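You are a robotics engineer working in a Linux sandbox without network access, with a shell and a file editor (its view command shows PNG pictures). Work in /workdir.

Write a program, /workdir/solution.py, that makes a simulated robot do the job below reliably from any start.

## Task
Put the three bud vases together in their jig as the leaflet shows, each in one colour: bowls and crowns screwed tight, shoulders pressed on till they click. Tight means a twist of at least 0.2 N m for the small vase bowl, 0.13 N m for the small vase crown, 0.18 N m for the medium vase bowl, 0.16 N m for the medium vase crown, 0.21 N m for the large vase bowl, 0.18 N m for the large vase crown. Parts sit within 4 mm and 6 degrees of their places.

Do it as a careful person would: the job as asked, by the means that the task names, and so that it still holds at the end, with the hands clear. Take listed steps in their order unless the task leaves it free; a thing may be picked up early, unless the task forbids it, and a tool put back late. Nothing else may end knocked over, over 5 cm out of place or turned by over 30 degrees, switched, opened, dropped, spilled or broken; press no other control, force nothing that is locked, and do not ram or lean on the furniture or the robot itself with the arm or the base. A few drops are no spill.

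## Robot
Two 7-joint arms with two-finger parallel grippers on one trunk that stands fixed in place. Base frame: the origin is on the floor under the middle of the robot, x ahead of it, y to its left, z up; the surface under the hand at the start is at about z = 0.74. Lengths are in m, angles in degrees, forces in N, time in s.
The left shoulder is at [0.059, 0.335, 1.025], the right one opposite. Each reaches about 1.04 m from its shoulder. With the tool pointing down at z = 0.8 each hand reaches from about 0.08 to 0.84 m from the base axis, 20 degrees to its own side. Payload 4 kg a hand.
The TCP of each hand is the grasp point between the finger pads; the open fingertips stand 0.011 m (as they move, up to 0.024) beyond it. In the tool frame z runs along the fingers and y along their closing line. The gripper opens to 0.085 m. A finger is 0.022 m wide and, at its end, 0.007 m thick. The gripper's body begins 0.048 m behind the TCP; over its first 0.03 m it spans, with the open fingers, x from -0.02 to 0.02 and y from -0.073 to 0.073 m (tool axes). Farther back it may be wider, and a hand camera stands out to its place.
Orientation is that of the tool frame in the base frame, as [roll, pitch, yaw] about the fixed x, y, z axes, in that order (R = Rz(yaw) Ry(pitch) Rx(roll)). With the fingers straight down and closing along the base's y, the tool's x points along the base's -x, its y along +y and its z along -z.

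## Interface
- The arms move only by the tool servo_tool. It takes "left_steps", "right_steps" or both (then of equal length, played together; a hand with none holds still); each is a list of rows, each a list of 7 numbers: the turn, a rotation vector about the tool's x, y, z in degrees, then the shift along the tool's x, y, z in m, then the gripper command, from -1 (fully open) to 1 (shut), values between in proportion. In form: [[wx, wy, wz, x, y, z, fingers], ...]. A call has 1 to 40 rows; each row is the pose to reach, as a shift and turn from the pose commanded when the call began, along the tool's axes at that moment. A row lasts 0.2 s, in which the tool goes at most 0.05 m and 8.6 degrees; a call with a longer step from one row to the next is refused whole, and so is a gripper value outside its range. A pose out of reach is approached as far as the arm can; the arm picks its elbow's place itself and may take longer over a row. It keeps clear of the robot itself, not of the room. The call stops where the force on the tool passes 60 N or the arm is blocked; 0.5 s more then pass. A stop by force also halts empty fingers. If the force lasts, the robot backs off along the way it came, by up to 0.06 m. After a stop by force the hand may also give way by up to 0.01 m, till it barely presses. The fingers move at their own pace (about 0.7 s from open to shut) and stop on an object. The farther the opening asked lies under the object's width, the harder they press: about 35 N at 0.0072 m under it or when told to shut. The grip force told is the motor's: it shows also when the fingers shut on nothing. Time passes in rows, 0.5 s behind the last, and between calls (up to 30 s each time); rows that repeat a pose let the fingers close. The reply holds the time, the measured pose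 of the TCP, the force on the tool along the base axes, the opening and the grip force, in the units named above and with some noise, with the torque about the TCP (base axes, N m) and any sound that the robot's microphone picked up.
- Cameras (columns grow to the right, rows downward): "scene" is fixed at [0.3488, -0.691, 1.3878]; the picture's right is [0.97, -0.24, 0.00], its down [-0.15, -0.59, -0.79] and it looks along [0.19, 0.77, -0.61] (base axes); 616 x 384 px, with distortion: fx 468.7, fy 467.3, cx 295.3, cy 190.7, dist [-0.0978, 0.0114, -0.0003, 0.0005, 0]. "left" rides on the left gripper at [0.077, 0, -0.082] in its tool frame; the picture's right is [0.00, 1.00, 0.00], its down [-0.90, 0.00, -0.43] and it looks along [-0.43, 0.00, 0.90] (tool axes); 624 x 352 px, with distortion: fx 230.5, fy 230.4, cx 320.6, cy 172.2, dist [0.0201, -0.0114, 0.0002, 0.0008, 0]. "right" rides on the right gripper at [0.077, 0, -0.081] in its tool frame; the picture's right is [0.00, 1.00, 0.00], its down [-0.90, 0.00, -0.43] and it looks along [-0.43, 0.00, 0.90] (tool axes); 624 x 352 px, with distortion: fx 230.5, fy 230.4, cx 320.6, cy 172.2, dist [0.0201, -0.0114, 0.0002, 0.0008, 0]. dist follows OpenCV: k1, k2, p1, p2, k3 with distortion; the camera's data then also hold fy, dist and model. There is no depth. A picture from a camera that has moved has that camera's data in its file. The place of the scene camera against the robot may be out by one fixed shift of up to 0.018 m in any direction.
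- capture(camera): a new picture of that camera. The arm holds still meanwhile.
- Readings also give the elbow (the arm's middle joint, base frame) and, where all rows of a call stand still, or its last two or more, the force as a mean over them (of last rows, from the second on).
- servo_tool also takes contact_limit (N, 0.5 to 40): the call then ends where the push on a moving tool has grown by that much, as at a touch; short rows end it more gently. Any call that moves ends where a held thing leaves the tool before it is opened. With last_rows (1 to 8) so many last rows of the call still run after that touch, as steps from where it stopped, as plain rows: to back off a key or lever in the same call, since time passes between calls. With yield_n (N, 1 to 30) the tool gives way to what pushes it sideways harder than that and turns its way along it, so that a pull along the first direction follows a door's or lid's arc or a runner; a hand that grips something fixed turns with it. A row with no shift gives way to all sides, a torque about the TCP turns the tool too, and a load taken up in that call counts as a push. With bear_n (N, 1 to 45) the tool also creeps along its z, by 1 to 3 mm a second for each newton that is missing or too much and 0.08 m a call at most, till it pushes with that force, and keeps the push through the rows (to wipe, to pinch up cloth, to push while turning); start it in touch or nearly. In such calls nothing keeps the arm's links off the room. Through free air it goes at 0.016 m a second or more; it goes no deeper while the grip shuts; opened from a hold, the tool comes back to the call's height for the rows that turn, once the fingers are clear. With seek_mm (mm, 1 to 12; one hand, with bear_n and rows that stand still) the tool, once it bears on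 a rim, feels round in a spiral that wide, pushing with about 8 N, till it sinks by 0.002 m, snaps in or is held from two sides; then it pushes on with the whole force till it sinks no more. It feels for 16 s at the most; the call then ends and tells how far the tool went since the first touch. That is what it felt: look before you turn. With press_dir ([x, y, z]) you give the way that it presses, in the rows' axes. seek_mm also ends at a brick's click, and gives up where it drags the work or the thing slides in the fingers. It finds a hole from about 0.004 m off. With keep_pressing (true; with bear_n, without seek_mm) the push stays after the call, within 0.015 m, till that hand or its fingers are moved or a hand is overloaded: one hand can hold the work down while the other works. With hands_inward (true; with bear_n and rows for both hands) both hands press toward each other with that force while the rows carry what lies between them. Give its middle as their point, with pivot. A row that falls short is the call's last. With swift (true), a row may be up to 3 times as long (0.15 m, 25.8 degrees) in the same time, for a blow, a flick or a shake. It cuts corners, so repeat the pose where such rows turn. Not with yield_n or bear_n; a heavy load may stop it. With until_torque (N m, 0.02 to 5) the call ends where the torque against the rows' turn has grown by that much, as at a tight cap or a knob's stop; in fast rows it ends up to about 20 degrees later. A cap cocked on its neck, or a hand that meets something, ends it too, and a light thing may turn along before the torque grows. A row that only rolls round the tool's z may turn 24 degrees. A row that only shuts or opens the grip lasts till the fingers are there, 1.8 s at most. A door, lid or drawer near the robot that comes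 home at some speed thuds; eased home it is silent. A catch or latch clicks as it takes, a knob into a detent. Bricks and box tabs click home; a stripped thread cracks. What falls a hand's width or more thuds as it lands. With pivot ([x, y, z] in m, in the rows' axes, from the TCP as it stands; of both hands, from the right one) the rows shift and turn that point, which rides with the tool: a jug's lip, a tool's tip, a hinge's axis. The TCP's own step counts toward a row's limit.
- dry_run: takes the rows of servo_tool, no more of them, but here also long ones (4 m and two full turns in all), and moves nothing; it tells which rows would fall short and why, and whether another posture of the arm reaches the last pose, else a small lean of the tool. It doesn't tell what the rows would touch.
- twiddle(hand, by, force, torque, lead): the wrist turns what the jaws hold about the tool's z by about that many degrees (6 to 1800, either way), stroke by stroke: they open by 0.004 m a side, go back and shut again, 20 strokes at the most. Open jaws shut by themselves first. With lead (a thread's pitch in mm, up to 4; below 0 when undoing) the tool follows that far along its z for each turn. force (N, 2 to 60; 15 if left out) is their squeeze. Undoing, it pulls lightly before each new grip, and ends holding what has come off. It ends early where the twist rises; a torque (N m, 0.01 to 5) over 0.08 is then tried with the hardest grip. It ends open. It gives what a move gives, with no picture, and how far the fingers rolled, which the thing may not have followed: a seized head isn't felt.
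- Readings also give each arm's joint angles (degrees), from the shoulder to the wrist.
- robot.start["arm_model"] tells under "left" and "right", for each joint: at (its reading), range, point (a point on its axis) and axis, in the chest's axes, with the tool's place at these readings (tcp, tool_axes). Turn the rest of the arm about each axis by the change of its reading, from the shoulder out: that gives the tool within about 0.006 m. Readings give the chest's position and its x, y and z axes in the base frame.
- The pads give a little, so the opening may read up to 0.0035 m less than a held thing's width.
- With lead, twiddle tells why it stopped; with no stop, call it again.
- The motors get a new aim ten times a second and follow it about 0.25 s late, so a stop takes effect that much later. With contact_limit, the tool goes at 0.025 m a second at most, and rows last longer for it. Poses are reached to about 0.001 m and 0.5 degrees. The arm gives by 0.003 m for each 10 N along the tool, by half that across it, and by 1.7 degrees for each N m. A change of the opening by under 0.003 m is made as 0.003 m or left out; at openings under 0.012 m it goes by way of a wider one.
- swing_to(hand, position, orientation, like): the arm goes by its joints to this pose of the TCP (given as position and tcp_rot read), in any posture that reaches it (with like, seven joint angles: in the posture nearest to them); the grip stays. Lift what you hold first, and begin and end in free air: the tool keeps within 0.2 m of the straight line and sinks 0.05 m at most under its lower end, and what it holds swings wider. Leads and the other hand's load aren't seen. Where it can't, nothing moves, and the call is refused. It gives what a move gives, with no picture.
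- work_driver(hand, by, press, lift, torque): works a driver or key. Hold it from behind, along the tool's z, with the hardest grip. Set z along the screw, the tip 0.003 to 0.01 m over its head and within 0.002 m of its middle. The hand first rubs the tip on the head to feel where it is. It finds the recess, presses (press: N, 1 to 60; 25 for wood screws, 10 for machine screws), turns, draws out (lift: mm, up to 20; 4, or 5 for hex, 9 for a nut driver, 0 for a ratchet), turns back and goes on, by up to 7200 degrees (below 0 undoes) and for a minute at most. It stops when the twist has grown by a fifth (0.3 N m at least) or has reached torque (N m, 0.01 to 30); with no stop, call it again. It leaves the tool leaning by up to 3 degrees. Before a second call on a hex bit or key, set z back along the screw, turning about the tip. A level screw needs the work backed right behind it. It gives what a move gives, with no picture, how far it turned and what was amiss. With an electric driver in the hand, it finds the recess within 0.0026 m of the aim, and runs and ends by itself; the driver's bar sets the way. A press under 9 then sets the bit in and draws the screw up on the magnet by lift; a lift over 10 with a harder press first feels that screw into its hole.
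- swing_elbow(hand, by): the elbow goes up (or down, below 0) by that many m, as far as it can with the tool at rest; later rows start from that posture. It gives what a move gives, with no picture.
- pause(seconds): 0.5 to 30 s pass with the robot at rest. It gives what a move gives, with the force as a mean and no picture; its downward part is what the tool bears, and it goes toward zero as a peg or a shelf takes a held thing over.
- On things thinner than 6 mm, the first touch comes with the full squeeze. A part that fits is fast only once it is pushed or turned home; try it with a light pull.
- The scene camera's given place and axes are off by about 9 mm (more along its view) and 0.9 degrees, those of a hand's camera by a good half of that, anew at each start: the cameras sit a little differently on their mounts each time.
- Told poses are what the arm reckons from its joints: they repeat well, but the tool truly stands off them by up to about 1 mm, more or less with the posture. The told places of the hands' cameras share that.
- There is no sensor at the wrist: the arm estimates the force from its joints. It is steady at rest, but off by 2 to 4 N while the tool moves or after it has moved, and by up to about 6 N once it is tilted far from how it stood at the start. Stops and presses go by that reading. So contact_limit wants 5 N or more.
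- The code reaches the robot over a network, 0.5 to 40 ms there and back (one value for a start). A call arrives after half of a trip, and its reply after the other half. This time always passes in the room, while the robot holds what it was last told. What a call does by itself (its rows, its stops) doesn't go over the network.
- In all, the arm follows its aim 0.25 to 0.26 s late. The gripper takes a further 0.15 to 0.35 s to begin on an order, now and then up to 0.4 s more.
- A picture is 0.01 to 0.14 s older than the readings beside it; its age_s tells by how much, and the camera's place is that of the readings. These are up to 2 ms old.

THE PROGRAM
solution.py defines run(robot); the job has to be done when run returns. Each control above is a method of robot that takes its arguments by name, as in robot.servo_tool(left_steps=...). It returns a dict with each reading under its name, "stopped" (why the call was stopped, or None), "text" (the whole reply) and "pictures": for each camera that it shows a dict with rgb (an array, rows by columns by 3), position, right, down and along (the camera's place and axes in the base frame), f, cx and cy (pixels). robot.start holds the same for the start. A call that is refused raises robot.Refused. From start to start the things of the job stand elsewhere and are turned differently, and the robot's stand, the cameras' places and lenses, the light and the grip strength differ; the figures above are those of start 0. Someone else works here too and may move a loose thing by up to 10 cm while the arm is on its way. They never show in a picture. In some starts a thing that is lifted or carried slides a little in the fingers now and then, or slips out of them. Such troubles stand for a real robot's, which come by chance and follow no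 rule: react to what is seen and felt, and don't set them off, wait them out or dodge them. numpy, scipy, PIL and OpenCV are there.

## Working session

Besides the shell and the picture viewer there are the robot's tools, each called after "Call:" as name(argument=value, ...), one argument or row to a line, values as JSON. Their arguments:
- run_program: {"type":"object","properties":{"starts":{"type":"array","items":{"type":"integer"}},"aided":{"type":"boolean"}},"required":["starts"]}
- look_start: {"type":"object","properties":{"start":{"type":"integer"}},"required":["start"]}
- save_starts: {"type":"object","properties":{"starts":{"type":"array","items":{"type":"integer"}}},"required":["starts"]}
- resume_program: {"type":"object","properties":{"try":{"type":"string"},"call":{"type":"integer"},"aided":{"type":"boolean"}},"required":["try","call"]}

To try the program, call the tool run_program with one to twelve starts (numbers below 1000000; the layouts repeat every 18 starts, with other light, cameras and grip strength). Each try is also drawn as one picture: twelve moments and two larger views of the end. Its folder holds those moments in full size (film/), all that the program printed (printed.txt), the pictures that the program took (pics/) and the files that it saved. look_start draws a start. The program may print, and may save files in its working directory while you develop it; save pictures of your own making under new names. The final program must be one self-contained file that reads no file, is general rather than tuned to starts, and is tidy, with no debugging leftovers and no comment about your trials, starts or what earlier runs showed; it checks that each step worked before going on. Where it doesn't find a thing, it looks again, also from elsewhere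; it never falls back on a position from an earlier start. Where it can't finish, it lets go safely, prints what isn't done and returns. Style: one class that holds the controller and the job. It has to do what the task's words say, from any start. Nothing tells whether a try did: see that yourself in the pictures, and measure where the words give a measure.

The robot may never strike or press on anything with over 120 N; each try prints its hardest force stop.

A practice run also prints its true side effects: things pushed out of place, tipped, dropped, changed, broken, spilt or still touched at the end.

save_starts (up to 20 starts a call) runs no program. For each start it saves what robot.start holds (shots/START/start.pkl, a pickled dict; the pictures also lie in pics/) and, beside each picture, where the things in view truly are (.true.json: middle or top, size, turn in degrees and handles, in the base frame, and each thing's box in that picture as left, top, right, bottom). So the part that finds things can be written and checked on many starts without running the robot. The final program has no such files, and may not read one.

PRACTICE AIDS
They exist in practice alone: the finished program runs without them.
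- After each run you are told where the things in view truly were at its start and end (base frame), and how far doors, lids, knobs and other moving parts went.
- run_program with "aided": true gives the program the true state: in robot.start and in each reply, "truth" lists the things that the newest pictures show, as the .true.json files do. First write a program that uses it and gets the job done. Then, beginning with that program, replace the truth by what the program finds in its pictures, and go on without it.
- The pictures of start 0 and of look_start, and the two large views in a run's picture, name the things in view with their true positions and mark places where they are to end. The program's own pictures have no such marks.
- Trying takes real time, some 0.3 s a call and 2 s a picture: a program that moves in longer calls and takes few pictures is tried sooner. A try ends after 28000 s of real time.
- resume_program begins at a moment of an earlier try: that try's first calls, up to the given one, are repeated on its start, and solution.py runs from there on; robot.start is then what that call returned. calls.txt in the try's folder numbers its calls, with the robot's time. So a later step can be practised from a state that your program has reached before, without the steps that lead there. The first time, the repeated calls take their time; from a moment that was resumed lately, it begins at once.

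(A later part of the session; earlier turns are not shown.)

```bash
cd /workdir && wc -l src/*.py && cat src/a_head.py src/b_move.py
```

```text
  182 src/a_head.py
  253 src/b_move.py
  160 src/c_jig.py
  163 src/d_see.py
  191 src/e_find.py
  163 src/f_plan.py
   73 src/g_handle.py
   91 src/h_join.py
   65 src/i_job.py
 1341 total
"""Puts three brass bud vases together in their wooden jig, in the order of the leaflet.

The hand cameras are calibrated on the jig's coloured dots.  The parts are found by fitting their
outlines and colour bands to pictures.  A part that is out of easy reach or does not stand upright is
first set down afresh; then it is taken from straight above, joined, and checked.
"""
import re
from collections import Counter
from contextlib import suppress
from functools import lru_cache
from itertools import islice, product
from types import SimpleNamespace

import cv2
import numpy as np
from scipy import ndimage
from scipy.optimize import least_squares
from scipy.spatial.transform import Rotation

MM = 0.001
TABLE = 0.74
SIDE = {"left": 1, "right": -1}
OTHER = {"left": "right", "right": "left"}
SIZES = ("small", "medium", "large")                      # red, green, blue
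KINDS = ("foot", "stem", "bowl", "shoulder", "crown")     # the leaflet's order

# The jig, in its own frame: y runs from the blue pocket to the red one.
JIG_HALF = np.array([0.05, 0.15])
JIG_TOP, POCKET_FLOOR, POCKET_PITCH, DOT_RADIUS = 0.016, 0.010, 0.1, 0.012

# Outlines as (height, radius) in mm, and the corners between which the colour band lies.
OUTLINES = {
    "foot": (
        [(11.2, 18.8), (14.9, 17.1), (19.5, 14.8), (23.2, 10.3), (29, 7.7), (29, 2.5), (54.8, 2.5)],
        [(11.6, 22), (13.9, 21.2), (20.7, 17), (26.9, 10.9), (32.5, 7.6), (32.5, 3), (60.9, 3)],
        [(11.8, 25), (13.7, 23.7), (19.8, 21.6), (28.2, 12.1), (35.7, 8.7), (35.7, 4), (67.6, 3.9)]),
    "stem": (
        [(0, 7), (3.3, 5.5), (7.5, 9.7), (9.6, 9.8), (11.8, 9.7), (15.9, 5.5), (19.2, 7)],
        [(0, 7.6), (3.9, 6), (8.8, 9.9), (11.4, 9.9), (14, 9.9), (18.9, 6), (22.8, 7.6)],
        [(0, 8.4), (4.5, 7.2), (10.2, 10.7), (13, 10.1), (15.8, 10.7), (21.5, 7.2), (26, 8.4)]),
    "bowl": (
        [(0, 7.8), (3, 8.7), (10.9, 14.4), (19.7, 20), (26.4, 22.1), (29.4, 21.9), (29.4, 20), (33.9, 18.4)],
        [(0, 9.8), (2.5, 10.2), (11.2, 17.2), (22.1, 23.1), (30.6, 26.1), (33.8, 26), (33.8, 24), (38.3, 22.6)],
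        [(0, 11.1), (2.4, 12), (13.1, 19.2), (24.9, 25.6), (33.8, 29), (38.3, 30.1), (38.3, 28), (42.8, 26.6)]),
    "shoulder": (
        [(0, 21.8), (5.1, 21.5), (12.8, 20.3), (20.7, 14.9), (26.7, 9.3), (33, 8), (33, 5.9), (38.9, 5.6)],
        [(0, 25.8), (6.9, 25.1), (14.6, 23.9), (22.2, 18.5), (30.6, 11), (38, 9.7), (38, 7.1), (43.9, 7)],
        [(0, 29.5), (7.6, 28.9), (17.9, 26.4), (25.3, 21.2), (34.5, 12.3), (42.3, 11.4), (42.3, 8), (48.3, 8.5)]),
    "crown": (
        [(0, 7.9), (2, 9.1), (2.2, 9.3), (5.2, 9.9), (9.5, 6.6), (17.2, 9.7), (23, 13.5), (26.8, 18.3)],
        [(0, 9.1), (1.3, 9.6), (4.9, 10.8), (5.4, 10.4), (10, 7.8), (19.1, 11.8), (25.5, 16), (30, 21.7)],
        [(0, 9.4), (1.2, 9.9), (4.8, 11.3), (5.7, 11.6), (10.6, 8.7), (21.2, 13.5), (29, 18.6), (33.6, 24.8)]),
}
BANDS = {"foot": (1, 2), "stem": (2, 4), "bowl": (3, 4), "shoulder": (1, 2), "crown": (1, 2)}
HEX_FLATS = (0.043, 0.050, 0.057)

# In mm for each size: where the next part sits, and where the fingers may take hold (the first is to join it).
STEPS = {"foot": (29.7, 32.6, 35.7), "stem": (19.4, 23.2, 26.3), "bowl": (29.4, 33.7, 38.3),
         "shoulder": (33.3, 38.4, 42.6)}
GRIPS = {"foot": ((46, 51, 56), (6, 6, 6)), "stem": ((9.6, 11.4, 13),), "bowl": ((27.5, 32, 36),),
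         "shoulder": ((6.5, 7, 7.5),), "crown": ((26, 29, 32.5), (4, 4, 4))}
GRIP_DEPTH = {"foot": 10, "stem": 6, "bowl": 9, "shoulder": 4, "crown": 9}      # mm from there to the fingertips

# In mm: how far above its seat a part rests before it is driven home, and by how much more at the most.
TRAVEL = {"foot": (0, 0, 0), "stem": (0, 0, 0), "bowl": (2.4, 2.8, 3.9), "shoulder": (1.3, 1.3, 1.5),
          "crown": (1.6, 1.6, 2.8)}
SLACK = {"foot": 1.5, "stem": 8, "bowl": 1.5, "shoulder": 1.5, "crown": 1.5}
TIGHT = {"bowl": (0.2, 0.18, 0.21), "crown": (0.13, 0.16, 0.18)}                # N m
THREAD = {"bowl": 1080, "crown": 720}                                           # degrees from its start to tight
LEADS = (0.8, 1.0, 1.25)                                                        # mm a turn
START_TURN = 100                  # degrees by which a thread is started before the first new grip

WRIST = 0.3095                    # from the TCP back to the wrist's middle
EYE = np.array([0.077, 0, -0.082])
OPEN = 0.085
PITCHES = (-35, 60)               # how far the tool may lean over the table
ASIDE = np.array([-0.065, 0, 0])  # from here, in the tool's frame, the camera sees a seat past the held part
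CELL, MAP_CORNER, MAP_SHAPE = 0.004, np.array([0, -0.9]), (300, 450)            # the map of the bench
FAINT, VIVID = 0.13, 0.9          # the range of colour strength that marks a part
ATTEMPTS = 16                     # for each part


def frame(position=(0, 0, 0), turn=(0, 0, 0)):
    """A 4 x 4 pose from a position and a rotation vector in degrees."""
    pose = np.eye(4)
    pose[:3, :3] = cv2.Rodrigues(np.radians(np.array(turn, float)))[0]
    pose[:3, 3] = position
    return pose


def turn_of(pose):
    """A pose's rotation vector in degrees."""
    return Rotation.from_matrix(pose[:3, :3]).as_rotvec(degrees=True)


def apply(pose, points):
    return np.asarray(points) @ pose[:3, :3].T + pose[:3, 3]


def shifted(pose, shift):
    return frame(shift) @ pose


def tilt_of(pose):
    """How far a part's axis is from upright, in degrees."""
    return np.degrees(np.arccos(np.clip(pose[2, 2], -1, 1)))


def wrap(angle):
    return (angle + 180) % 360 - 180


def heading(vector):
    return np.degrees(np.arctan2(vector[1], vector[0]))


def tool_pose(position, yaw, pitch=0):
    """The tool with its closing line level.  Its camera lies toward yaw; a pitch above 0 raises the camera."""
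    return frame(position, [0, 0, yaw]) @ frame(turn=[180, 0, 0]) @ frame(turn=[0, pitch, 0])


def yaw_of(tool):
    return heading(tool[:3, 1]) + 90


def pitch_of(tool):
    return np.degrees(np.arctan2(tool[2, 0], -tool[2, 2]))


def tip_reach(width):
    """How far the fingertips stand beyond the TCP at this opening."""
    return -0.029 + 0.053 * np.sqrt(1 - ((width / 2 - 0.005) / 0.057) ** 2)


def gripper_boxes(width):
    """The fingers and their links as (low corner, high corner) in the tool's frame."""
    tip, half = tip_reach(width), width / 2
    boxes = [([-0.011, half, tip - 0.038], [0.011, half + 0.008, tip]),
             ([-0.012, half + 0.005, tip - 0.040], [0.012, half + 0.015, tip - 0.006]),
             ([-0.016, half - 0.002, tip - 0.060], [0.016, half + 0.032, tip - 0.036]),
             ([-0.020, 0, -0.078], [0.020, 0.073, -0.048])]
    boxes = np.array(boxes)
    return np.concatenate([boxes, boxes * [1, -1, 1]])


@lru_cache(maxsize=None)
def gripper_points(width):
    """Points all over the gripper, its camera and the wrist, in the tool's frame."""
    wrist = [circle(12) * 0.048 - [0, 0, back] for back in np.linspace(0.078, WRIST, 8)]
    camera = box_points([[0.03, -0.05, -0.13], [0.105, 0.05, -0.068]], 0.025)
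    return np.concatenate([box_points(box, 0.016) for box in gripper_boxes(width)] + wrist + [camera])


def box_points(box, step):
    """A lattice of points that fills a box."""
    ticks = [np.linspace(a, b, int(np.ceil(abs(b - a) / step)) + 1) for a, b in zip(*box)]
    return np.stack(np.meshgrid(*ticks), -1).reshape(-1, 3)


def cells(points):
    """The map's rows and columns under these points."""
    return tuple(np.clip(np.int32((points[..., i] - MAP_CORNER[i]) / CELL + 0.5), 0, MAP_SHAPE[i] - 1) for i in (0, 1))


def middle(part, pose):
    return apply(pose, [0, 0, part.height / 2])


def circle(count):
    angle = np.linspace(0, 2 * np.pi, count, endpoint=False)
    return np.c_[np.cos(angle), np.sin(angle), np.zeros(count)]


def disc(radius):
    return cv2.getStructuringElement(cv2.MORPH_ELLIPSE, (2 * radius + 1, 2 * radius + 1))


def sample(image, pixels):
    pixels = np.asarray(pixels, np.float32)
    return cv2.remap(image, pixels[..., 0], pixels[..., 1], cv2.INTER_LINEAR, borderMode=cv2.BORDER_CONSTANT)




class VaseAssembler:
    """The robot's controller and the job.  A step that does not work raises RuntimeError."""

    def __init__(self, robot):
        self.robot = robot
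        self.reading = robot.start
        self.arm = {hand: {key: np.array(value) for key, value in robot.start["arm_model"][hand].items()}
                    for hand in SIDE}
        self.chest = frame(robot.start["chest position"])
        self.shoulder = {hand: apply(self.chest, self.arm[hand]["point"][1]) for hand in SIDE}
        self.opening = {hand: OPEN for hand in SIDE}
        self.mount = {hand: np.eye(4) for hand in SIDE}     # correction of the camera's told pose
        self.jig = {}                                       # the jig's pose as each hand measures it
        self.parts = [self.make_part(kind, size) for kind in KINDS for size in range(3)]
        self.play = np.zeros((3, 3))                        # how far each vase stands off its pocket's middle
        self.abandoned = []                                 # the parts that were given up
        self.bench = np.zeros(MAP_SHAPE)                    # the views' votes for bare table
        self.ground = np.zeros(MAP_SHAPE, bool)             # the table's top, with what lies on it
        self.blocked = np.zeros(MAP_SHAPE, bool)            # where something tall may stand
        self.wall = self.shoulder["left"][1] + 0.145        # how far to the left there is room for certain
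        self.busy = None                                    # the hand that is away from its rest
        self.load = None                                    # the part in that hand
        self.trail = None                                   # where a missing part was last

    # ------------------------------------------------------------------ the arms

    def tool(self, hand):
        pose = frame(self.reading[hand + "_position"])
        pose[:3, :3] = Rotation.from_euler("xyz", self.reading[hand + "_tcp_rot"], degrees=True).as_matrix()
        return pose

    def width(self, hand):
        return self.reading[hand + "_gripper_width"]

    def angles(self, hand):
        return np.array(self.reading[hand + "_joint angles"])

    def near(self, hand, pose, distance, angle):
        miss = np.linalg.inv(pose) @ self.tool(hand)
        return np.linalg.norm(miss[:3, 3]) < distance and np.linalg.norm(turn_of(miss)) < angle

    def bearing(self, hand, point):
        """The direction from the shoulder to a point: at this yaw the wrist is in the middle of its range."""
        return heading(point - self.shoulder[hand])

    def stretch(self, hand, pose):
        """The distance from the shoulder to the wrist at this pose of the tool."""
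        return np.linalg.norm(apply(pose, [0, 0, -WRIST]) - self.shoulder[hand])

    def within_reach(self, hand, pose, limit=0.69):
        """This pose, drawn level toward the shoulder as far as needed."""
        inward = (self.shoulder[hand] - apply(pose, [0, 0, -WRIST])) * [1, 1, 0]
        while self.stretch(hand, pose) > limit:
            pose = shifted(pose, inward * 0.01)
        return pose

    def rest_pose(self, hand):
        beside = self.jig[hand][1, 3] + 0.36 * SIDE[hand]
        place = [0.42, min(beside, self.wall - 0.16)] if hand == "left" else [0.31, min(beside, -0.48)]
        return tool_pose([*place, TABLE + 0.3], 0)

    def linkage(self, hand, angles):
        """The tool's pose at these joint angles, with a point on each joint's axis and the axes' directions."""
        arm, link, points, axes = self.arm[hand], self.chest, [], []
        for point, axis, angle in zip(arm["point"], arm["axis"], angles - arm["at"]):
            points.append(apply(link, point))
            axes.append(link[:3, :3] @ axis)
            joint = frame(turn=axis * angle)
            joint[:3, 3] = point - joint[:3, :3] @ point
            link = link @ joint
        tool = frame(arm["tcp"])
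        tool[:3, :3] = arm["tool_axes"].T
        return link @ tool, np.array(points), np.array(axes)

    def follow(self, hand, way, angles, spare):
        """The joint angles after a way; None if the arm would meet a stop, the wall or the resting arm on it.

        A plan asks for spare room, so that the move is still possible when it comes to it.
        """
        (low, high), resting, least = self.arm[hand]["range"].T, self.rest_pose(OTHER[hand])[:2, 3], None
        for pose in [*way, way[-1]]:
            tool, points, axes = self.linkage(hand, angles)
            limbs = np.array([points[3], points[5], tool[:3, 3], apply(tool, EYE)])
            joints = np.r_[np.minimum(angles - low, high - angles) - 4, 75 - abs(angles[4])] - 6 * spare
            gaps = np.r_[self.wall - limbs[:, 1] - [0.125, 0.085, 0.055, 0.065], limbs[0, 2] - TABLE - 0.29,
                         np.linalg.norm(limbs[:, :2] - resting, axis=1) - [0.19, 0.19, 0.21, 0.17]] - 0.01 * spare
            room = np.r_[np.radians(joints), gaps]
            least = np.minimum(room, 0) - 0.005 if least is None else least
            jacobian = np.r_[np.cross(axes, tool[:3, 3] - points).T, axes.T]
            miss = np.r_[pose[:3, 3] - tool[:3, 3], np.radians(turn_of(pose @ np.linalg.inv(tool)))]
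            step = np.degrees(jacobian.T @ np.linalg.solve(jacobian @ jacobian.T + 1e-5 * np.eye(6), miss))
            if (room < least).any() or abs(step).max() > 32 - 6 * spare:
                return None
            angles = angles + step
        return angles

    def between(self, hand, poses, step=0.04):
        """The way along these poses in small steps, without its first pose; the wrist keeps off its stop."""
        marks = [np.r_[pose[:3, 3], wrap(yaw_of(pose) - self.bearing(hand, pose[:3, 3])), pitch_of(pose)]
                 for pose in poses]
        way = []
        for a, b in zip(marks, marks[1:]):
            yaws = [c[3] + self.bearing(hand, c[:3]) for c in np.linspace(a, b, 7)]
            turn = np.hypot(6 * abs(wrap(np.diff(yaws))).max(), b[4] - a[4])
            count = int(np.ceil(max(np.linalg.norm(b[:3] - a[:3]) / step, turn / 7) - 0.01))
            way += [tool_pose(c[:3], c[3] + self.bearing(hand, c[:3]), c[4]) for c in np.linspace(a, b, count + 1)[1:]]
        return way or poses[-1:]

    def servo(self, hand, poses, **options):
        """One call of the arm; returns why it stopped early, or None."""
        back, fingers = np.linalg.inv(self.tool(hand)), 1 - 2 * self.opening[hand] / OPEN
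        rows = [[*map(float, turn_of(back @ pose)), *map(float, (back @ pose)[:3, 3]), float(fingers)] for pose in poses]
        self.reading = self.robot.servo_tool(**{hand + "_steps": rows}, **options)
        if self.load and re.search("heard: .*(snap|click)", self.reading["text"]):
            self.load.clicked = True
        if self.load and ("left the tool" in self.reading["text"] or self.width(hand) < self.load.width / 2):
            part, self.load = self.load, None
            part.pose = frame([*self.tool(hand)[:2, 3], TABLE])
            raise self.lose(part, "slipped out of the fingers")
        return self.reading["stopped"]

    def move(self, hand, *poses, step=0.04):
        """Move through free air by way of these poses, and come to rest."""
        way = self.between(hand, [self.tool(hand), *poses], step) + [poses[-1]] * 2
        for first in range(0, len(way), 40):
            rows = way[first:first + 40]
            stopped = self.servo(hand, rows)
            if not stopped and not self.near(hand, rows[-1], 0.003, 2):
                stopped = self.servo(hand, rows[-1:] * 2)
            if stopped or not self.near(hand, rows[-1], 0.006, 4):
                raise RuntimeError(stopped or "the arm fell short")

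    def settle(self, hand, pose):
        """Go to a pose close by, and trim away what the joints' friction leaves."""
        self.move(hand, pose, step=0.02)
        for _ in range(3):
            if not self.near(hand, pose, 0.0004, 0.4):
                self.servo(hand, [pose] * 2)

    def lower(self, hand, pose, limit, step):
        """Go slowly toward a pose; returns whether the tool touched something on the way."""
        way = self.between(hand, [self.tool(hand), pose], step) + [pose]
        return any(self.servo(hand, way[first:first + 40], contact_limit=limit) for first in range(0, len(way), 40))

    def grip(self, hand, opening):
        self.opening[hand] = min(opening, OPEN)
        self.servo(hand, [self.tool(hand)] * 3)

    def unwind(self, hand):
        """Turn the wrist to the middle of its range."""
        roll = SIDE[hand] * self.angles(hand)[6]
        self.servo(hand, [self.tool(hand) @ frame(turn=[0, 0, -angle]) for angle in np.linspace(0, roll, 13)[1:]])

    def swing(self, hand, pose):
        """Go to an upright pose by the joints, and end with the elbow over the line from shoulder to wrist."""
        bearing = self.bearing(hand, pose[:3, 3])
        like = [-SIDE[hand] * bearing, 20, 0, 88, 0, 72, -SIDE[hand] * wrap(yaw_of(pose) - bearing)]
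        orientation = Rotation.from_matrix(pose[:3, :3]).as_euler("xyz", degrees=True)
        self.reading = self.robot.swing_to(hand=hand, position=pose[:3, 3].tolist(), orientation=orientation.tolist(),
                                           like=[float(angle) for angle in like])

    def square_up(self, hand):
        """With the tool upright in free air, bring a strayed elbow back; where it cannot, the posture stays."""
        tool = self.tool(hand)
        turn = wrap(yaw_of(tool) - self.bearing(hand, tool[:3, 3]))
        if abs(pitch_of(tool)) < 3 and abs(SIDE[hand] * self.angles(hand)[2] - 0.25 * turn) > 20:
            with suppress(self.robot.Refused):
                self.swing(hand, tool)

    # ------------------------------------------------------------------ ways over the bench

    def known(self, *but):
        """The parts whose places are known and that are not in the hand."""
        return [part for part in self.parts if part.pose is not None and part not in (self.load, *but)]

    def relief(self, margin, floor=0.0, skip=()):
        """A map of how high things stand on the bench, each grown by a margin."""
        heights = np.full(MAP_SHAPE, TABLE + floor)
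        things = [apply(part.pose, part.skin) for part in self.known(*skip)]
        things += [apply(self.seat(part), part.skin) for part in self.missing() if self.trail is not None]
        things += [apply(self.jig["left"], box_points(box, 1))
                   for box in ([[*-JIG_HALF, 0], [*JIG_HALF, JIG_TOP]], [[-0.012, -0.172, 0], [0.012, 0.172, 0.006]])]
        for points in sorted(things, key=lambda points: points[:, 2].max()):
            hull = cv2.convexHull(np.stack(cells(points)[::-1], 1))
            top = max(points[:, 2].max() + margin, TABLE + floor)
            cv2.fillConvexPoly(heights, hull, top)
            cv2.polylines(heights, [hull], True, top, max(2 * round(margin / CELL), 1))
        return heights

    def walled(self, relief, spare):
        """A relief with the tall things on it."""
        return np.where(cv2.dilate(np.uint8(self.blocked), disc(2 + spare)), TABLE + 0.29, relief)

    @staticmethod
    def rise(relief, points):
        """How far these points have to be raised to clear a relief."""
        return (relief[cells(points)] - points[..., 2]).max(-1)

    def route(self, hand, start, angles, goal, width, load=None, spare=0):
        """A way to a pose, or to just above it, clear of all things, and the joint angles at its end; or None.

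        A load is given as the part and its pose in the tool's frame; it is carried low.
        """
        points = gripper_points(round(width, 3))
        if load:
            points = np.r_[points, apply(load[1], load[0].skin[::5])]
            relief = self.walled(self.relief(0.016, 0.075 if self.missing() else 0.02, load[:1]), spare)
        else:
            relief = self.walled(self.relief(0.024, 0.085), spare)
        halfway = self.between(hand, [start, goal])
        halfway, across = halfway[(len(halfway) - 1) // 2], np.cross(goal[:3, 3] - start[:3, 3], [0, 0, 1])
        detours = [[shifted(halfway, bend * across)] for bend in (0, -0.2, 0.2, -0.4, 0.4)]
        detours += [[shifted(end, [-back, 0, 0])] for end in (start, goal) for back in (0.05, 0.14)]
        routes = []
        for detour in detours:
            way = [start] + self.between(hand, [start, *detour, goal], 0.02 if load else 0.03)
            heights = np.array([pose[2, 3] for pose in way])
            needed = heights + self.rise(relief, np.array([apply(pose, points) for pose in way]))
            needed = np.maximum(heights, np.r_[needed[0], ndimage.maximum_filter1d(needed, 3)[1:-1], needed[-1]])
            needed = np.minimum(np.maximum.accumulate(needed), np.maximum.accumulate(needed[::-1])[::-1])
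            way = [shifted(pose, [0, 0, lift]) for pose, lift in zip(way, needed - heights)]
            routes.append(((needed - TABLE).sum() * (1.15 if routes else 1), way))
        for _, way in sorted(routes, key=lambda route: route[0]):
            end = self.follow(hand, self.between(hand, [start, *way]), angles, spare)
            if end is not None:
                return way, end
        return None

    def travel(self, hand, goal):
        """Go to a pose, or to just above it, with the other hand at rest; returns whether there was a way."""
        if self.busy == OTHER[hand]:
            self.park()
        self.busy = hand
        route = self.route(hand, self.tool(hand), self.angles(hand), goal, max(self.width(hand), self.opening[hand]),
                           self.load and (self.load, self.load.held))
        if route:
            self.move(hand, *route[0], step=0.025 if self.load else 0.04)
        return bool(route)

    def park(self):
        """Take the busy hand to its rest; out of an awkward posture, it draws back, rises and swings there."""
        hand = self.busy
        if hand:
            rest = self.rest_pose(hand)
            if not self.travel(hand, rest):
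                tool = self.tool(hand)
                above = self.within_reach(hand, shifted(tool, [0, 0, max(rest[2, 3] - tool[2, 3], 0)]))
                self.servo(hand, self.between(hand, [tool, shifted(tool, [0, 0, 0.08]), above])[:40])
                self.swing(hand, rest)
            self.square_up(hand)
            self.busy = None
```

```bash
cd /workdir && cat src/c_jig.py src/d_see.py
```

```text
    # ------------------------------------------------------------------ pictures

    def look(self, hand):
        return self.make_view(hand, self.robot.capture(camera=hand)["pictures"][hand])

    def make_view(self, hand, picture):
        """A picture with its camera, balanced so that the table is a neutral grey."""
        rgb = picture["rgb"].astype(np.float32)
        upper = rgb[:200:3, ::3].reshape(-1, 3)
        high = upper.max(1)
        grey = np.median(upper[(np.ptp(upper, axis=1) < 0.27 * high) & (high < 165)], axis=0)
        told = frame(picture["position"])
        told[:3, :3] = Rotation.from_matrix(np.c_[picture["right"], picture["down"], picture["along"]]).as_matrix()
        rgb = np.minimum(rgb / grey, 255 / grey.max()) * grey.mean()
        view = SimpleNamespace(hand=hand, rgb=rgb, grey=grey.mean(), told=told, lens=picture,
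                               tool=self.tool(hand), width=self.width(hand),
                               load=[(self.load, self.tool(hand) @ self.load.held)] if self.load else [])
        self.orient(view)
        return view

    def orient(self, view):
        """Give a view its calibrated camera, and mark the pixels that the gripper leaves free."""
        view.camera = view.told @ self.mount[view.hand]
        view.free = np.ones(view.rgb.shape[:2], np.uint8)
        for box in gripper_boxes(view.width):
            corners = self.project(view, apply(view.tool, box_points(box, 1)))
            cv2.fillConvexPoly(view.free, cv2.convexHull(np.int32(corners)), 0)
        view.free = cv2.erode(view.free, disc(4), borderValue=0)
        if self.jig:
            self.segment(view)

    @staticmethod
    def project(view, points, camera=None):
        camera = view.camera if camera is None else camera
        local = (points - camera[:3, 3]) @ camera[:3, :3]
        x, y = (local[..., i] / np.maximum(local[..., 2], 1e-3) for i in (0, 1))
        k1, k2, p1, p2, k3 = view.lens.get("dist", np.zeros(5))
        r = np.minimum(x * x + y * y, 3)
        gain = 1 + r * (k1 + r * (k2 + r * k3))
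        u = x * gain + 2 * p1 * x * y + p2 * (r + 2 * np.minimum(x * x, 3))
        v = y * gain + 2 * p2 * x * y + p1 * (r + 2 * np.minimum(y * y, 3))
        return np.stack([view.lens["cx"] + view.lens["f"] * u,
                         view.lens["cy"] + view.lens.get("fy", view.lens["f"]) * v], -1)

    # ------------------------------------------------------------------ the jig and the cameras' mounts

    @staticmethod
    def dot(size):
        return np.array([0, (1 - size) * POCKET_PITCH, POCKET_FLOOR])

    def spot_jig(self, view):
        """The jig's rough pose from one picture, or None: a wooden oblong with its three dots in a row."""
        cell = 0.003
        x, y = np.meshgrid(np.arange(0.2, 1.0, cell), np.arange(-0.6, 0.6, cell), indexing="ij")
        pixels = self.project(view, np.dstack([x, y, 0 * x + TABLE + JIG_TOP]))
        r, g, b = np.moveaxis(sample(view.rgb, pixels) + 1, 2, 0)
        seen = sample(view.free, pixels) > 0
        wood = np.float32(seen & (r > 1.15 * g) & (g > 1.1 * b) & (g - b < 1.2 * (r - g)))
        bare = np.float32(seen & (np.ptp([r, g, b], axis=0) < 0.2 * r))
        blue = np.float32(seen & (b > 1.2 * r))
        offsets = np.dstack(np.meshgrid(*[np.arange(-60, 61) * cell] * 2, indexing="ij"))
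        best = (0, None)
        for yaw in range(0, 360, 4):
            local = offsets @ frame(turn=[0, 0, yaw])[:2, :2]
            beyond = (abs(local) - JIG_HALF).max(2)
            board, rim = np.float32(beyond < 0), np.float32((beyond > 0) & (beyond < 0.02))
            end = np.float32(np.linalg.norm(local - self.dot(2)[:2], axis=2) < 0.02)
            score = sum(cv2.filter2D(image, -1, kernel, borderType=cv2.BORDER_CONSTANT) for image, kernel in (
                (wood - bare, (board - rim) / board.sum()), (blue, 0.2 * end / end.sum())))
            at = np.unravel_index(score.argmax(), score.shape)
            if score[at] > best[0]:
                best = (score[at], frame([x[at], y[at], TABLE], [0, 0, yaw]))
        return best[1] if best[0] > 0.9 else None

    def dot_edges(self, view, jig, size):
        """Pixels on the edge of one pocket's dot, with their normals; None if it is not seen whole."""
        cell, ring = 0.001, circle(36)
        offsets = np.dstack(np.meshgrid(*[np.arange(-47, 48) * cell] * 2, [0], indexing="ij")).reshape(95, 95, 3)
        centre = apply(jig, self.dot(size))
        pixels = self.project(view, centre + offsets)
        colour, seen = sample(view.rgb, pixels) + 1, sample(view.free, pixels) > 0
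        if seen.mean() < 0.5:
            return None
        colour /= np.linalg.norm(colour, axis=2, keepdims=True)
        unlike = np.float32(np.linalg.norm(colour - np.median(colour[seen], axis=0), axis=2) > 0.15)
        radius = np.linalg.norm(offsets[30:-30, 30:-30], axis=2)
        shape = np.float32(radius < DOT_RADIUS) - np.float32((radius > DOT_RADIUS) & (radius < 0.017))
        score = cv2.matchTemplate(unlike, shape, cv2.TM_CCORR) / (shape > 0).sum()
        if score.max() < 0.65:
            return None
        centre = centre + offsets[17:-17, 17:-17][np.unravel_index(score.argmax(), score.shape)]
        if not sample(view.free, self.project(view, centre + ring[None] * DOT_RADIUS)).all():
            return None
        outline = self.project(view, centre + ring * DOT_RADIUS)
        normals = self.project(view, centre + ring * DOT_RADIUS * 1.01) - outline
        normals /= np.linalg.norm(normals, axis=1, keepdims=True)
        steps = np.arange(-4.5, 4.6, 0.25)
        strips = sample(view.rgb, outline[:, None] + normals[:, None] * steps[:, None])
        change, steps = np.linalg.norm(strips[:, 8:] - strips[:, :-8], axis=2), steps[4:-4]
        weight = np.clip(change - 0.6 * change.max(1, keepdims=True), 1e-6, None)
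        weight *= abs(steps - steps[change.argmax(1)][:, None]) < 1.6
        return outline + normals * ((weight * steps).sum(1) / weight.sum(1))[:, None], normals

    def solve_mount(self, hand, views):
        """Fit the camera's mount and the jig's pose to the dots; returns whether they agree well."""
        def unpack(p):
            return frame(p[:3] * MM, p[3:6]), shifted(jig @ frame(turn=[0, 0, p[8]]), [p[6] * MM, p[7] * MM, 0])

        def misses(p):
            mount, pose = unpack(p)
            rim = circle(36) * (DOT_RADIUS + p[9] * MM)
            return np.array([((self.project(view, apply(pose, self.dot(size)) + rim, view.told @ mount) - edge)
                              * normals).sum(1) for view, size, edge, normals in found])

        loose = np.array([6, 6, 6, 0.7, 0.7, 0.7, 30, 30, 10, 0.5])
        for _ in range(2):
            jig, p = self.jig[hand], np.zeros(10)
            found = [(view, size, self.dot_edges(view, jig, size)) for view in views for size in range(3)]
            found = [(view, size, *edges) for view, size, edges in found if edges]
            if len(found) < 8:
                return False
            for scale in (3, 0.4):
                p = least_squares(lambda q: np.r_[misses(q).ravel(), q / loose], p, loss="soft_l1", f_scale=scale).x
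            self.mount[hand], self.jig[hand] = unpack(p)
            for view in views:
                self.orient(view)
        return (np.median(abs(misses(p)), axis=1) < 0.5).sum() >= 8

    def find_jig(self):
        """Find the jig roughly, from the first pictures or else from further ones."""
        def views():
            yield from [self.make_view(hand, self.robot.start["pictures"][hand]) for hand in SIDE]
            for hand, side in SIDE.items():
                self.unwind(hand)
                home = self.tool(hand)
                for x, y in ((0.45, 0.15), (0.58, 0.15), (0.45, 0.3)):
                    self.move(hand, tool_pose([x, y * side, TABLE + 0.28], 0, 15))
                    view = self.look(hand)
                    self.move(hand, home)
                    yield view

        for view in views():
            jig = self.spot_jig(view)
            if jig is not None:
                self.jig = {hand: jig for hand in SIDE}
                return
        raise RuntimeError("the jig was not found")

    def calibrate(self, hand):
        """Look at the jig from all round until the camera's mount is known; returns the views."""
        views, centre = [], self.jig[hand][:3, 3]
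        for yaw, height in ((0, 0.20), (-110, 0.11), (-40, 0.16), (40, 0.11), (110, 0.17),
                            (70, 0.20), (20, 0.13), (-20, 0.11), (-80, 0.15)):
            pose = tool_pose(centre + [0, 0, height], yaw + self.bearing(hand, centre)) @ frame([-0.02, 0, 0])
            if self.travel(hand, self.within_reach(hand, pose, 0.68)):
                views.append(self.look(hand))
                if len(views) >= 5 and self.solve_mount(hand, views):
                    return views
        raise RuntimeError(f"the {hand} camera could not be calibrated")

    # ------------------------------------------------------------------ seeing parts

    @staticmethod
    def make_part(kind, size):
        """A part as a pile of rings about its z axis, from its underside up."""
        outline = np.array(OUTLINES[kind][size]) * MM
        band = outline[BANDS[kind], 0]
        rings = [circle(36) * radius + [0, 0, height] for height, radius in [outline[0], *outline, outline[-1]]]
        if kind == "foot":
            hexagon = circle(36) * HEX_FLATS[size] / 2 / np.cos(np.radians((np.arange(36)[:, None] * 10 + 30) % 60 - 30))
            rings = [hexagon + [0, 0, MM], hexagon + [0, 0, outline[0, 0]]] + rings
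        rings = np.array(rings)
        levels = (rings[1:, 0, 2] + rings[:-1, 0, 2]) / 2
        skin = np.concatenate([np.linspace(a, b, 2 + int(np.linalg.norm(b - a, axis=1).max() / 0.003))
                               for a, b in zip(rings, rings[1:])]).reshape(-1, 3)
        return SimpleNamespace(kind=kind, size=size, name=f"{SIZES[size]} vase {kind}", rings=rings, levels=levels,
                               banded=(levels > band[0]) & (levels < band[1]), skin=skin,
                               height=rings[-1, 0, 2], radius=np.linalg.norm(skin[:, :2], axis=1).max(),
                               pose=None, held=None, width=None, tried=[], turned=0, clicked=False, joined=False)

    def draw(self, view, placed, box, fine=4):
        """How parts, given as (part, pose), would look within a box of pixels: body and band, from 0 to 1."""
        left, top, right, bottom = box
        canvas = np.zeros(((bottom - top) * fine, (right - left) * fine, 2), np.uint8)
        slices = []
        for part, pose in placed:
            pixels = (self.project(view, apply(pose, part.rings)) - [left - 0.5, top - 0.5]) * fine - 0.5
            pixels = np.int32(np.clip(pixels, -1e4, 1e4) * 8)
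            eye = apply(np.linalg.inv(pose), view.camera[:3, 3])[2]
            slices += [(abs(level - eye), pixels[i:i + 2].reshape(-1, 2), 255 * int(part.banded[i]))
                       for i, level in enumerate(part.levels)]
        for _, points, band in sorted(slices, key=lambda entry: -entry[0]):
            cv2.fillConvexPoly(canvas, cv2.convexHull(points), (255, band), shift=3)
        return np.float32(cv2.resize(canvas, (right - left, bottom - top), interpolation=cv2.INTER_AREA)) / 255

    def cover(self, view, points, grow=0):
        """The pixels within the outline of a convex thing."""
        mask = np.zeros(view.rgb.shape[:2], np.uint8)
        points = points[(points - view.camera[:3, 3]) @ view.camera[:3, 2] > 0.02]
        if len(points):
            cv2.fillConvexPoly(mask, cv2.convexHull(np.int32(self.project(view, points).round())), 1)
        return cv2.dilate(mask, disc(grow)) > 0

    def dots(self, view):
        """The pixels of the coloured dots in the pockets that are still empty."""
        mask = np.zeros(view.rgb.shape[:2], bool)
        for foot in self.parts[:3]:
            if not self.on_seat(foot):
                mask |= self.cover(view, apply(self.jig[view.hand], self.dot(foot.size) + circle(12) * 0.015))
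        return mask

    def segment(self, view):
        """Mark how much of each pixel shows a part, how much a red, green or blue band, and what is bare table."""
        r, g, b = np.moveaxis(cv2.GaussianBlur(view.rgb, (0, 0), 0.8) / view.grey, 2, 0)
        light, chroma = (r + g + b) / 3, np.ptp([r, g, b], axis=0)
        bright = min(1.55, 185 / view.grey)
        pale = cv2.morphologyEx(np.uint8((light > bright) & (chroma < 0.2 * light)), cv2.MORPH_CLOSE, disc(2))
        _, patches, stats, _ = cv2.connectedComponentsWithStats(cv2.morphologyEx(pale, cv2.MORPH_OPEN, disc(3)))
        paper = np.zeros_like(pale)
        for label in np.flatnonzero(stats[1:, cv2.CC_STAT_AREA] > 4000) + 1:
            cv2.fillConvexPoly(paper, cv2.convexHull(cv2.findNonZero(np.uint8(patches == label))), 1)
        view.clear = (view.free > 0) & (cv2.dilate(paper, disc(2)) == 0)
        view.table = view.clear & (chroma < 0.16 * light) & (light > 0.45) & (light < bright)

        jig = self.jig[view.hand]
        wood = self.cover(view, apply(jig, box_points([[-0.05, -0.175, 0], [0.05, 0.175, JIG_TOP]], 0.02)), 3)
        tabs = wood & ~self.cover(view, apply(jig, box_points([[*-JIG_HALF, 0], [*JIG_HALF, JIG_TOP]], 0.02)), 3)
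        yellow = (g - b) - 1.05 * (r - g)
        brass = np.where(wood & ~(tabs & (light > 0.9)), 3.2 * yellow - 0.1 * light,
                         (r - b - 0.1 * light) * ((yellow > 0.02 * light) | (b < 0.58 * r)))
        dyed = [np.uint8(strength > 0.1) for strength in
                (r - g - 2.2 * abs(g - b), 2.5 * np.minimum(g - r, 3 * (g - b)) - 0.1 * light, b - r - 0.15 * light)]
        colour = np.maximum(brass, chroma * cv2.dilate(np.max(dyed, axis=0), disc(1)))
        glint = np.maximum(light - 0.95 * bright, 0) * cv2.dilate(np.uint8(colour > 0.25), disc(5))
        glint *= view.free * (~wood | (b > 0.75 * r))
        strength = np.clip(np.maximum(colour, 0) + glint, 0, VIVID) * (paper == 0)
        solid = cv2.morphologyEx(np.uint8(strength > FAINT), cv2.MORPH_CLOSE, disc(2))
        solid = cv2.morphologyEx(np.uint8(ndimage.binary_fill_holes(solid)), cv2.MORPH_OPEN, disc(1))
        edge = strength / np.maximum(cv2.dilate(strength, disc(2)), 2 * FAINT)
        view.body = np.maximum(edge * cv2.dilate(solid, disc(2)), cv2.erode(solid, disc(2)))
        view.bands = np.zeros_like(view.rgb)
        for size, hue in enumerate((r - 1.9 * g + 0.9 * b, g - r, b - r)):
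            low, high = cv2.erode(hue, disc(2)), cv2.dilate(hue, disc(2))
            view.bands[..., w.size] = np.maximum((hue - low) / (high - low + 0.02) * cv2.dilate(dyed[size], disc(2)),
                                               cv2.erode(dyed[size], disc(1))) * view.body

    def window(self, view, placed, others):
        """What a view shows about these parts, with a weight that leaves out what hides or crowds them."""
        points = np.concatenate([apply(pose, part.skin[::5]) for part, pose in placed])
        depth = (points - view.camera[:3, 3]) @ view.camera[:3, 2]
        if depth.min() < 0.03:
            return None
        pixels, scale = self.project(view, points), view.lens["f"] / depth.mean()
        margin = int(0.007 * scale) + 2
        low = np.maximum(np.int32(pixels.min(0)) - margin, 0)
        high = np.minimum(np.int32(pixels.max(0)) + margin + 1, view.body.shape[::-1])
        if (high - low).min() < 2 * margin:
            return None
        box, cut = (*low, *high), np.s_[low[1]:high[1], low[0]:high[0]]
        shape = np.uint8(self.draw(view, placed, box, 1)[..., 0])
        weight = view.clear[cut] & (cv2.dilate(shape, disc(margin)) > 0)
        near = [(part, part.pose) for part in others
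                if np.linalg.norm(part.pose[:2, 3] - points[0, :2]) < 0.2
                and (part.pose[:3, 3] - view.camera[:3, 3]) @ view.camera[:3, 2] > 0.05]
        near += [entry for entry in view.load if entry[0] is not placed[0][0]]
        weight &= cv2.dilate(self.draw(view, near, box, 1)[..., 0], disc(3)) == 0
        weight &= ~self.dots(view)[cut]
        seen = (weight * shape).sum() / max(cv2.contourArea(cv2.convexHull(np.float32(pixels))), 1)
        if seen < 0.25:
            return None
        return SimpleNamespace(view=view, box=box, scale=scale, size=placed[0][0].size,
                               weight=np.float32(weight)[..., None], body=view.body[cut], bands=view.bands[cut])

    def fit(self, placed, views, loose, others=(), axes=None, blurs=(2.5, 0.8)):
        """Move parts of one colour, as one piece, until they cover what the views show of them.

        loose tells how far they may shift (mm) along the axes and turn (degrees) about them.  Returns the
        motion and the likeness, which is 1 at best and None where no view shows the parts.
        """
        loose = np.array(loose, float)
        free = np.flatnonzero(loose)
        pivot = frame(np.mean([middle(part, pose) for part, pose in placed], axis=0))
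        pivot[:3, :3] = np.eye(3) if axes is None else axes[:3, :3]

        def motion(p):
            return pivot @ frame(p[:3] * MM, p[3:]) @ np.linalg.inv(pivot)

        def moved(p):
            return [(part, motion(p) @ pose) for part, pose in placed]

        def misses(p, blur):
            layers = [(self.draw(w.view, moved(p), w.box, 4 if w.scale < 1000 else 2)
                       - np.dstack([w.body, w.bands[..., size]])) * w.weight for w in windows]
            return np.concatenate([cv2.GaussianBlur(layer, (0, 0), max(blur * MM * w.scale, 0.8)).ravel()
                                   for layer, w in zip(layers, windows)])

        p = np.zeros(6)
        for blur in blurs:
            windows = [w for w in (self.window(view, moved(p), others) for view in views) if w]
            if not windows:
                return np.eye(4), None
            for _ in range(7 * bool(len(free))):
                miss = misses(p, blur)
                nudges = np.diag([0.4] * 3 + [1.5] * 3)[free] * blur
                slopes = np.array([(misses(p + nudge, blur) - misses(p - nudge, blur)) / (2 * nudge.sum())
                                   for nudge in nudges])
                stiff = np.diag(3 / loose[free] ** 2)
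                step = np.linalg.solve(slopes @ slopes.T + stiff, -slopes @ miss - stiff @ p[free])
                p[free] += step
                if (abs(step) < 0.2 * nudges.sum(1)).all():
                    break
        return motion(p), self.likeness(moved(p), windows)

    def likeness(self, placed, windows):
        """How well parts of one colour explain what the windows show: 1 at best."""
        wrong = area = 0
        for w in windows:
            model = self.draw(w.view, placed, w.box, 2)
            bands = model[..., 1:] * (np.arange(3) == w.size)
            wrong += (abs(np.dstack([model[..., 0] - w.body, bands - w.bands])) * w.weight).sum()
            area += (model[..., :1] * w.weight).sum()
        return 1 - wrong / max(area, 1)
```

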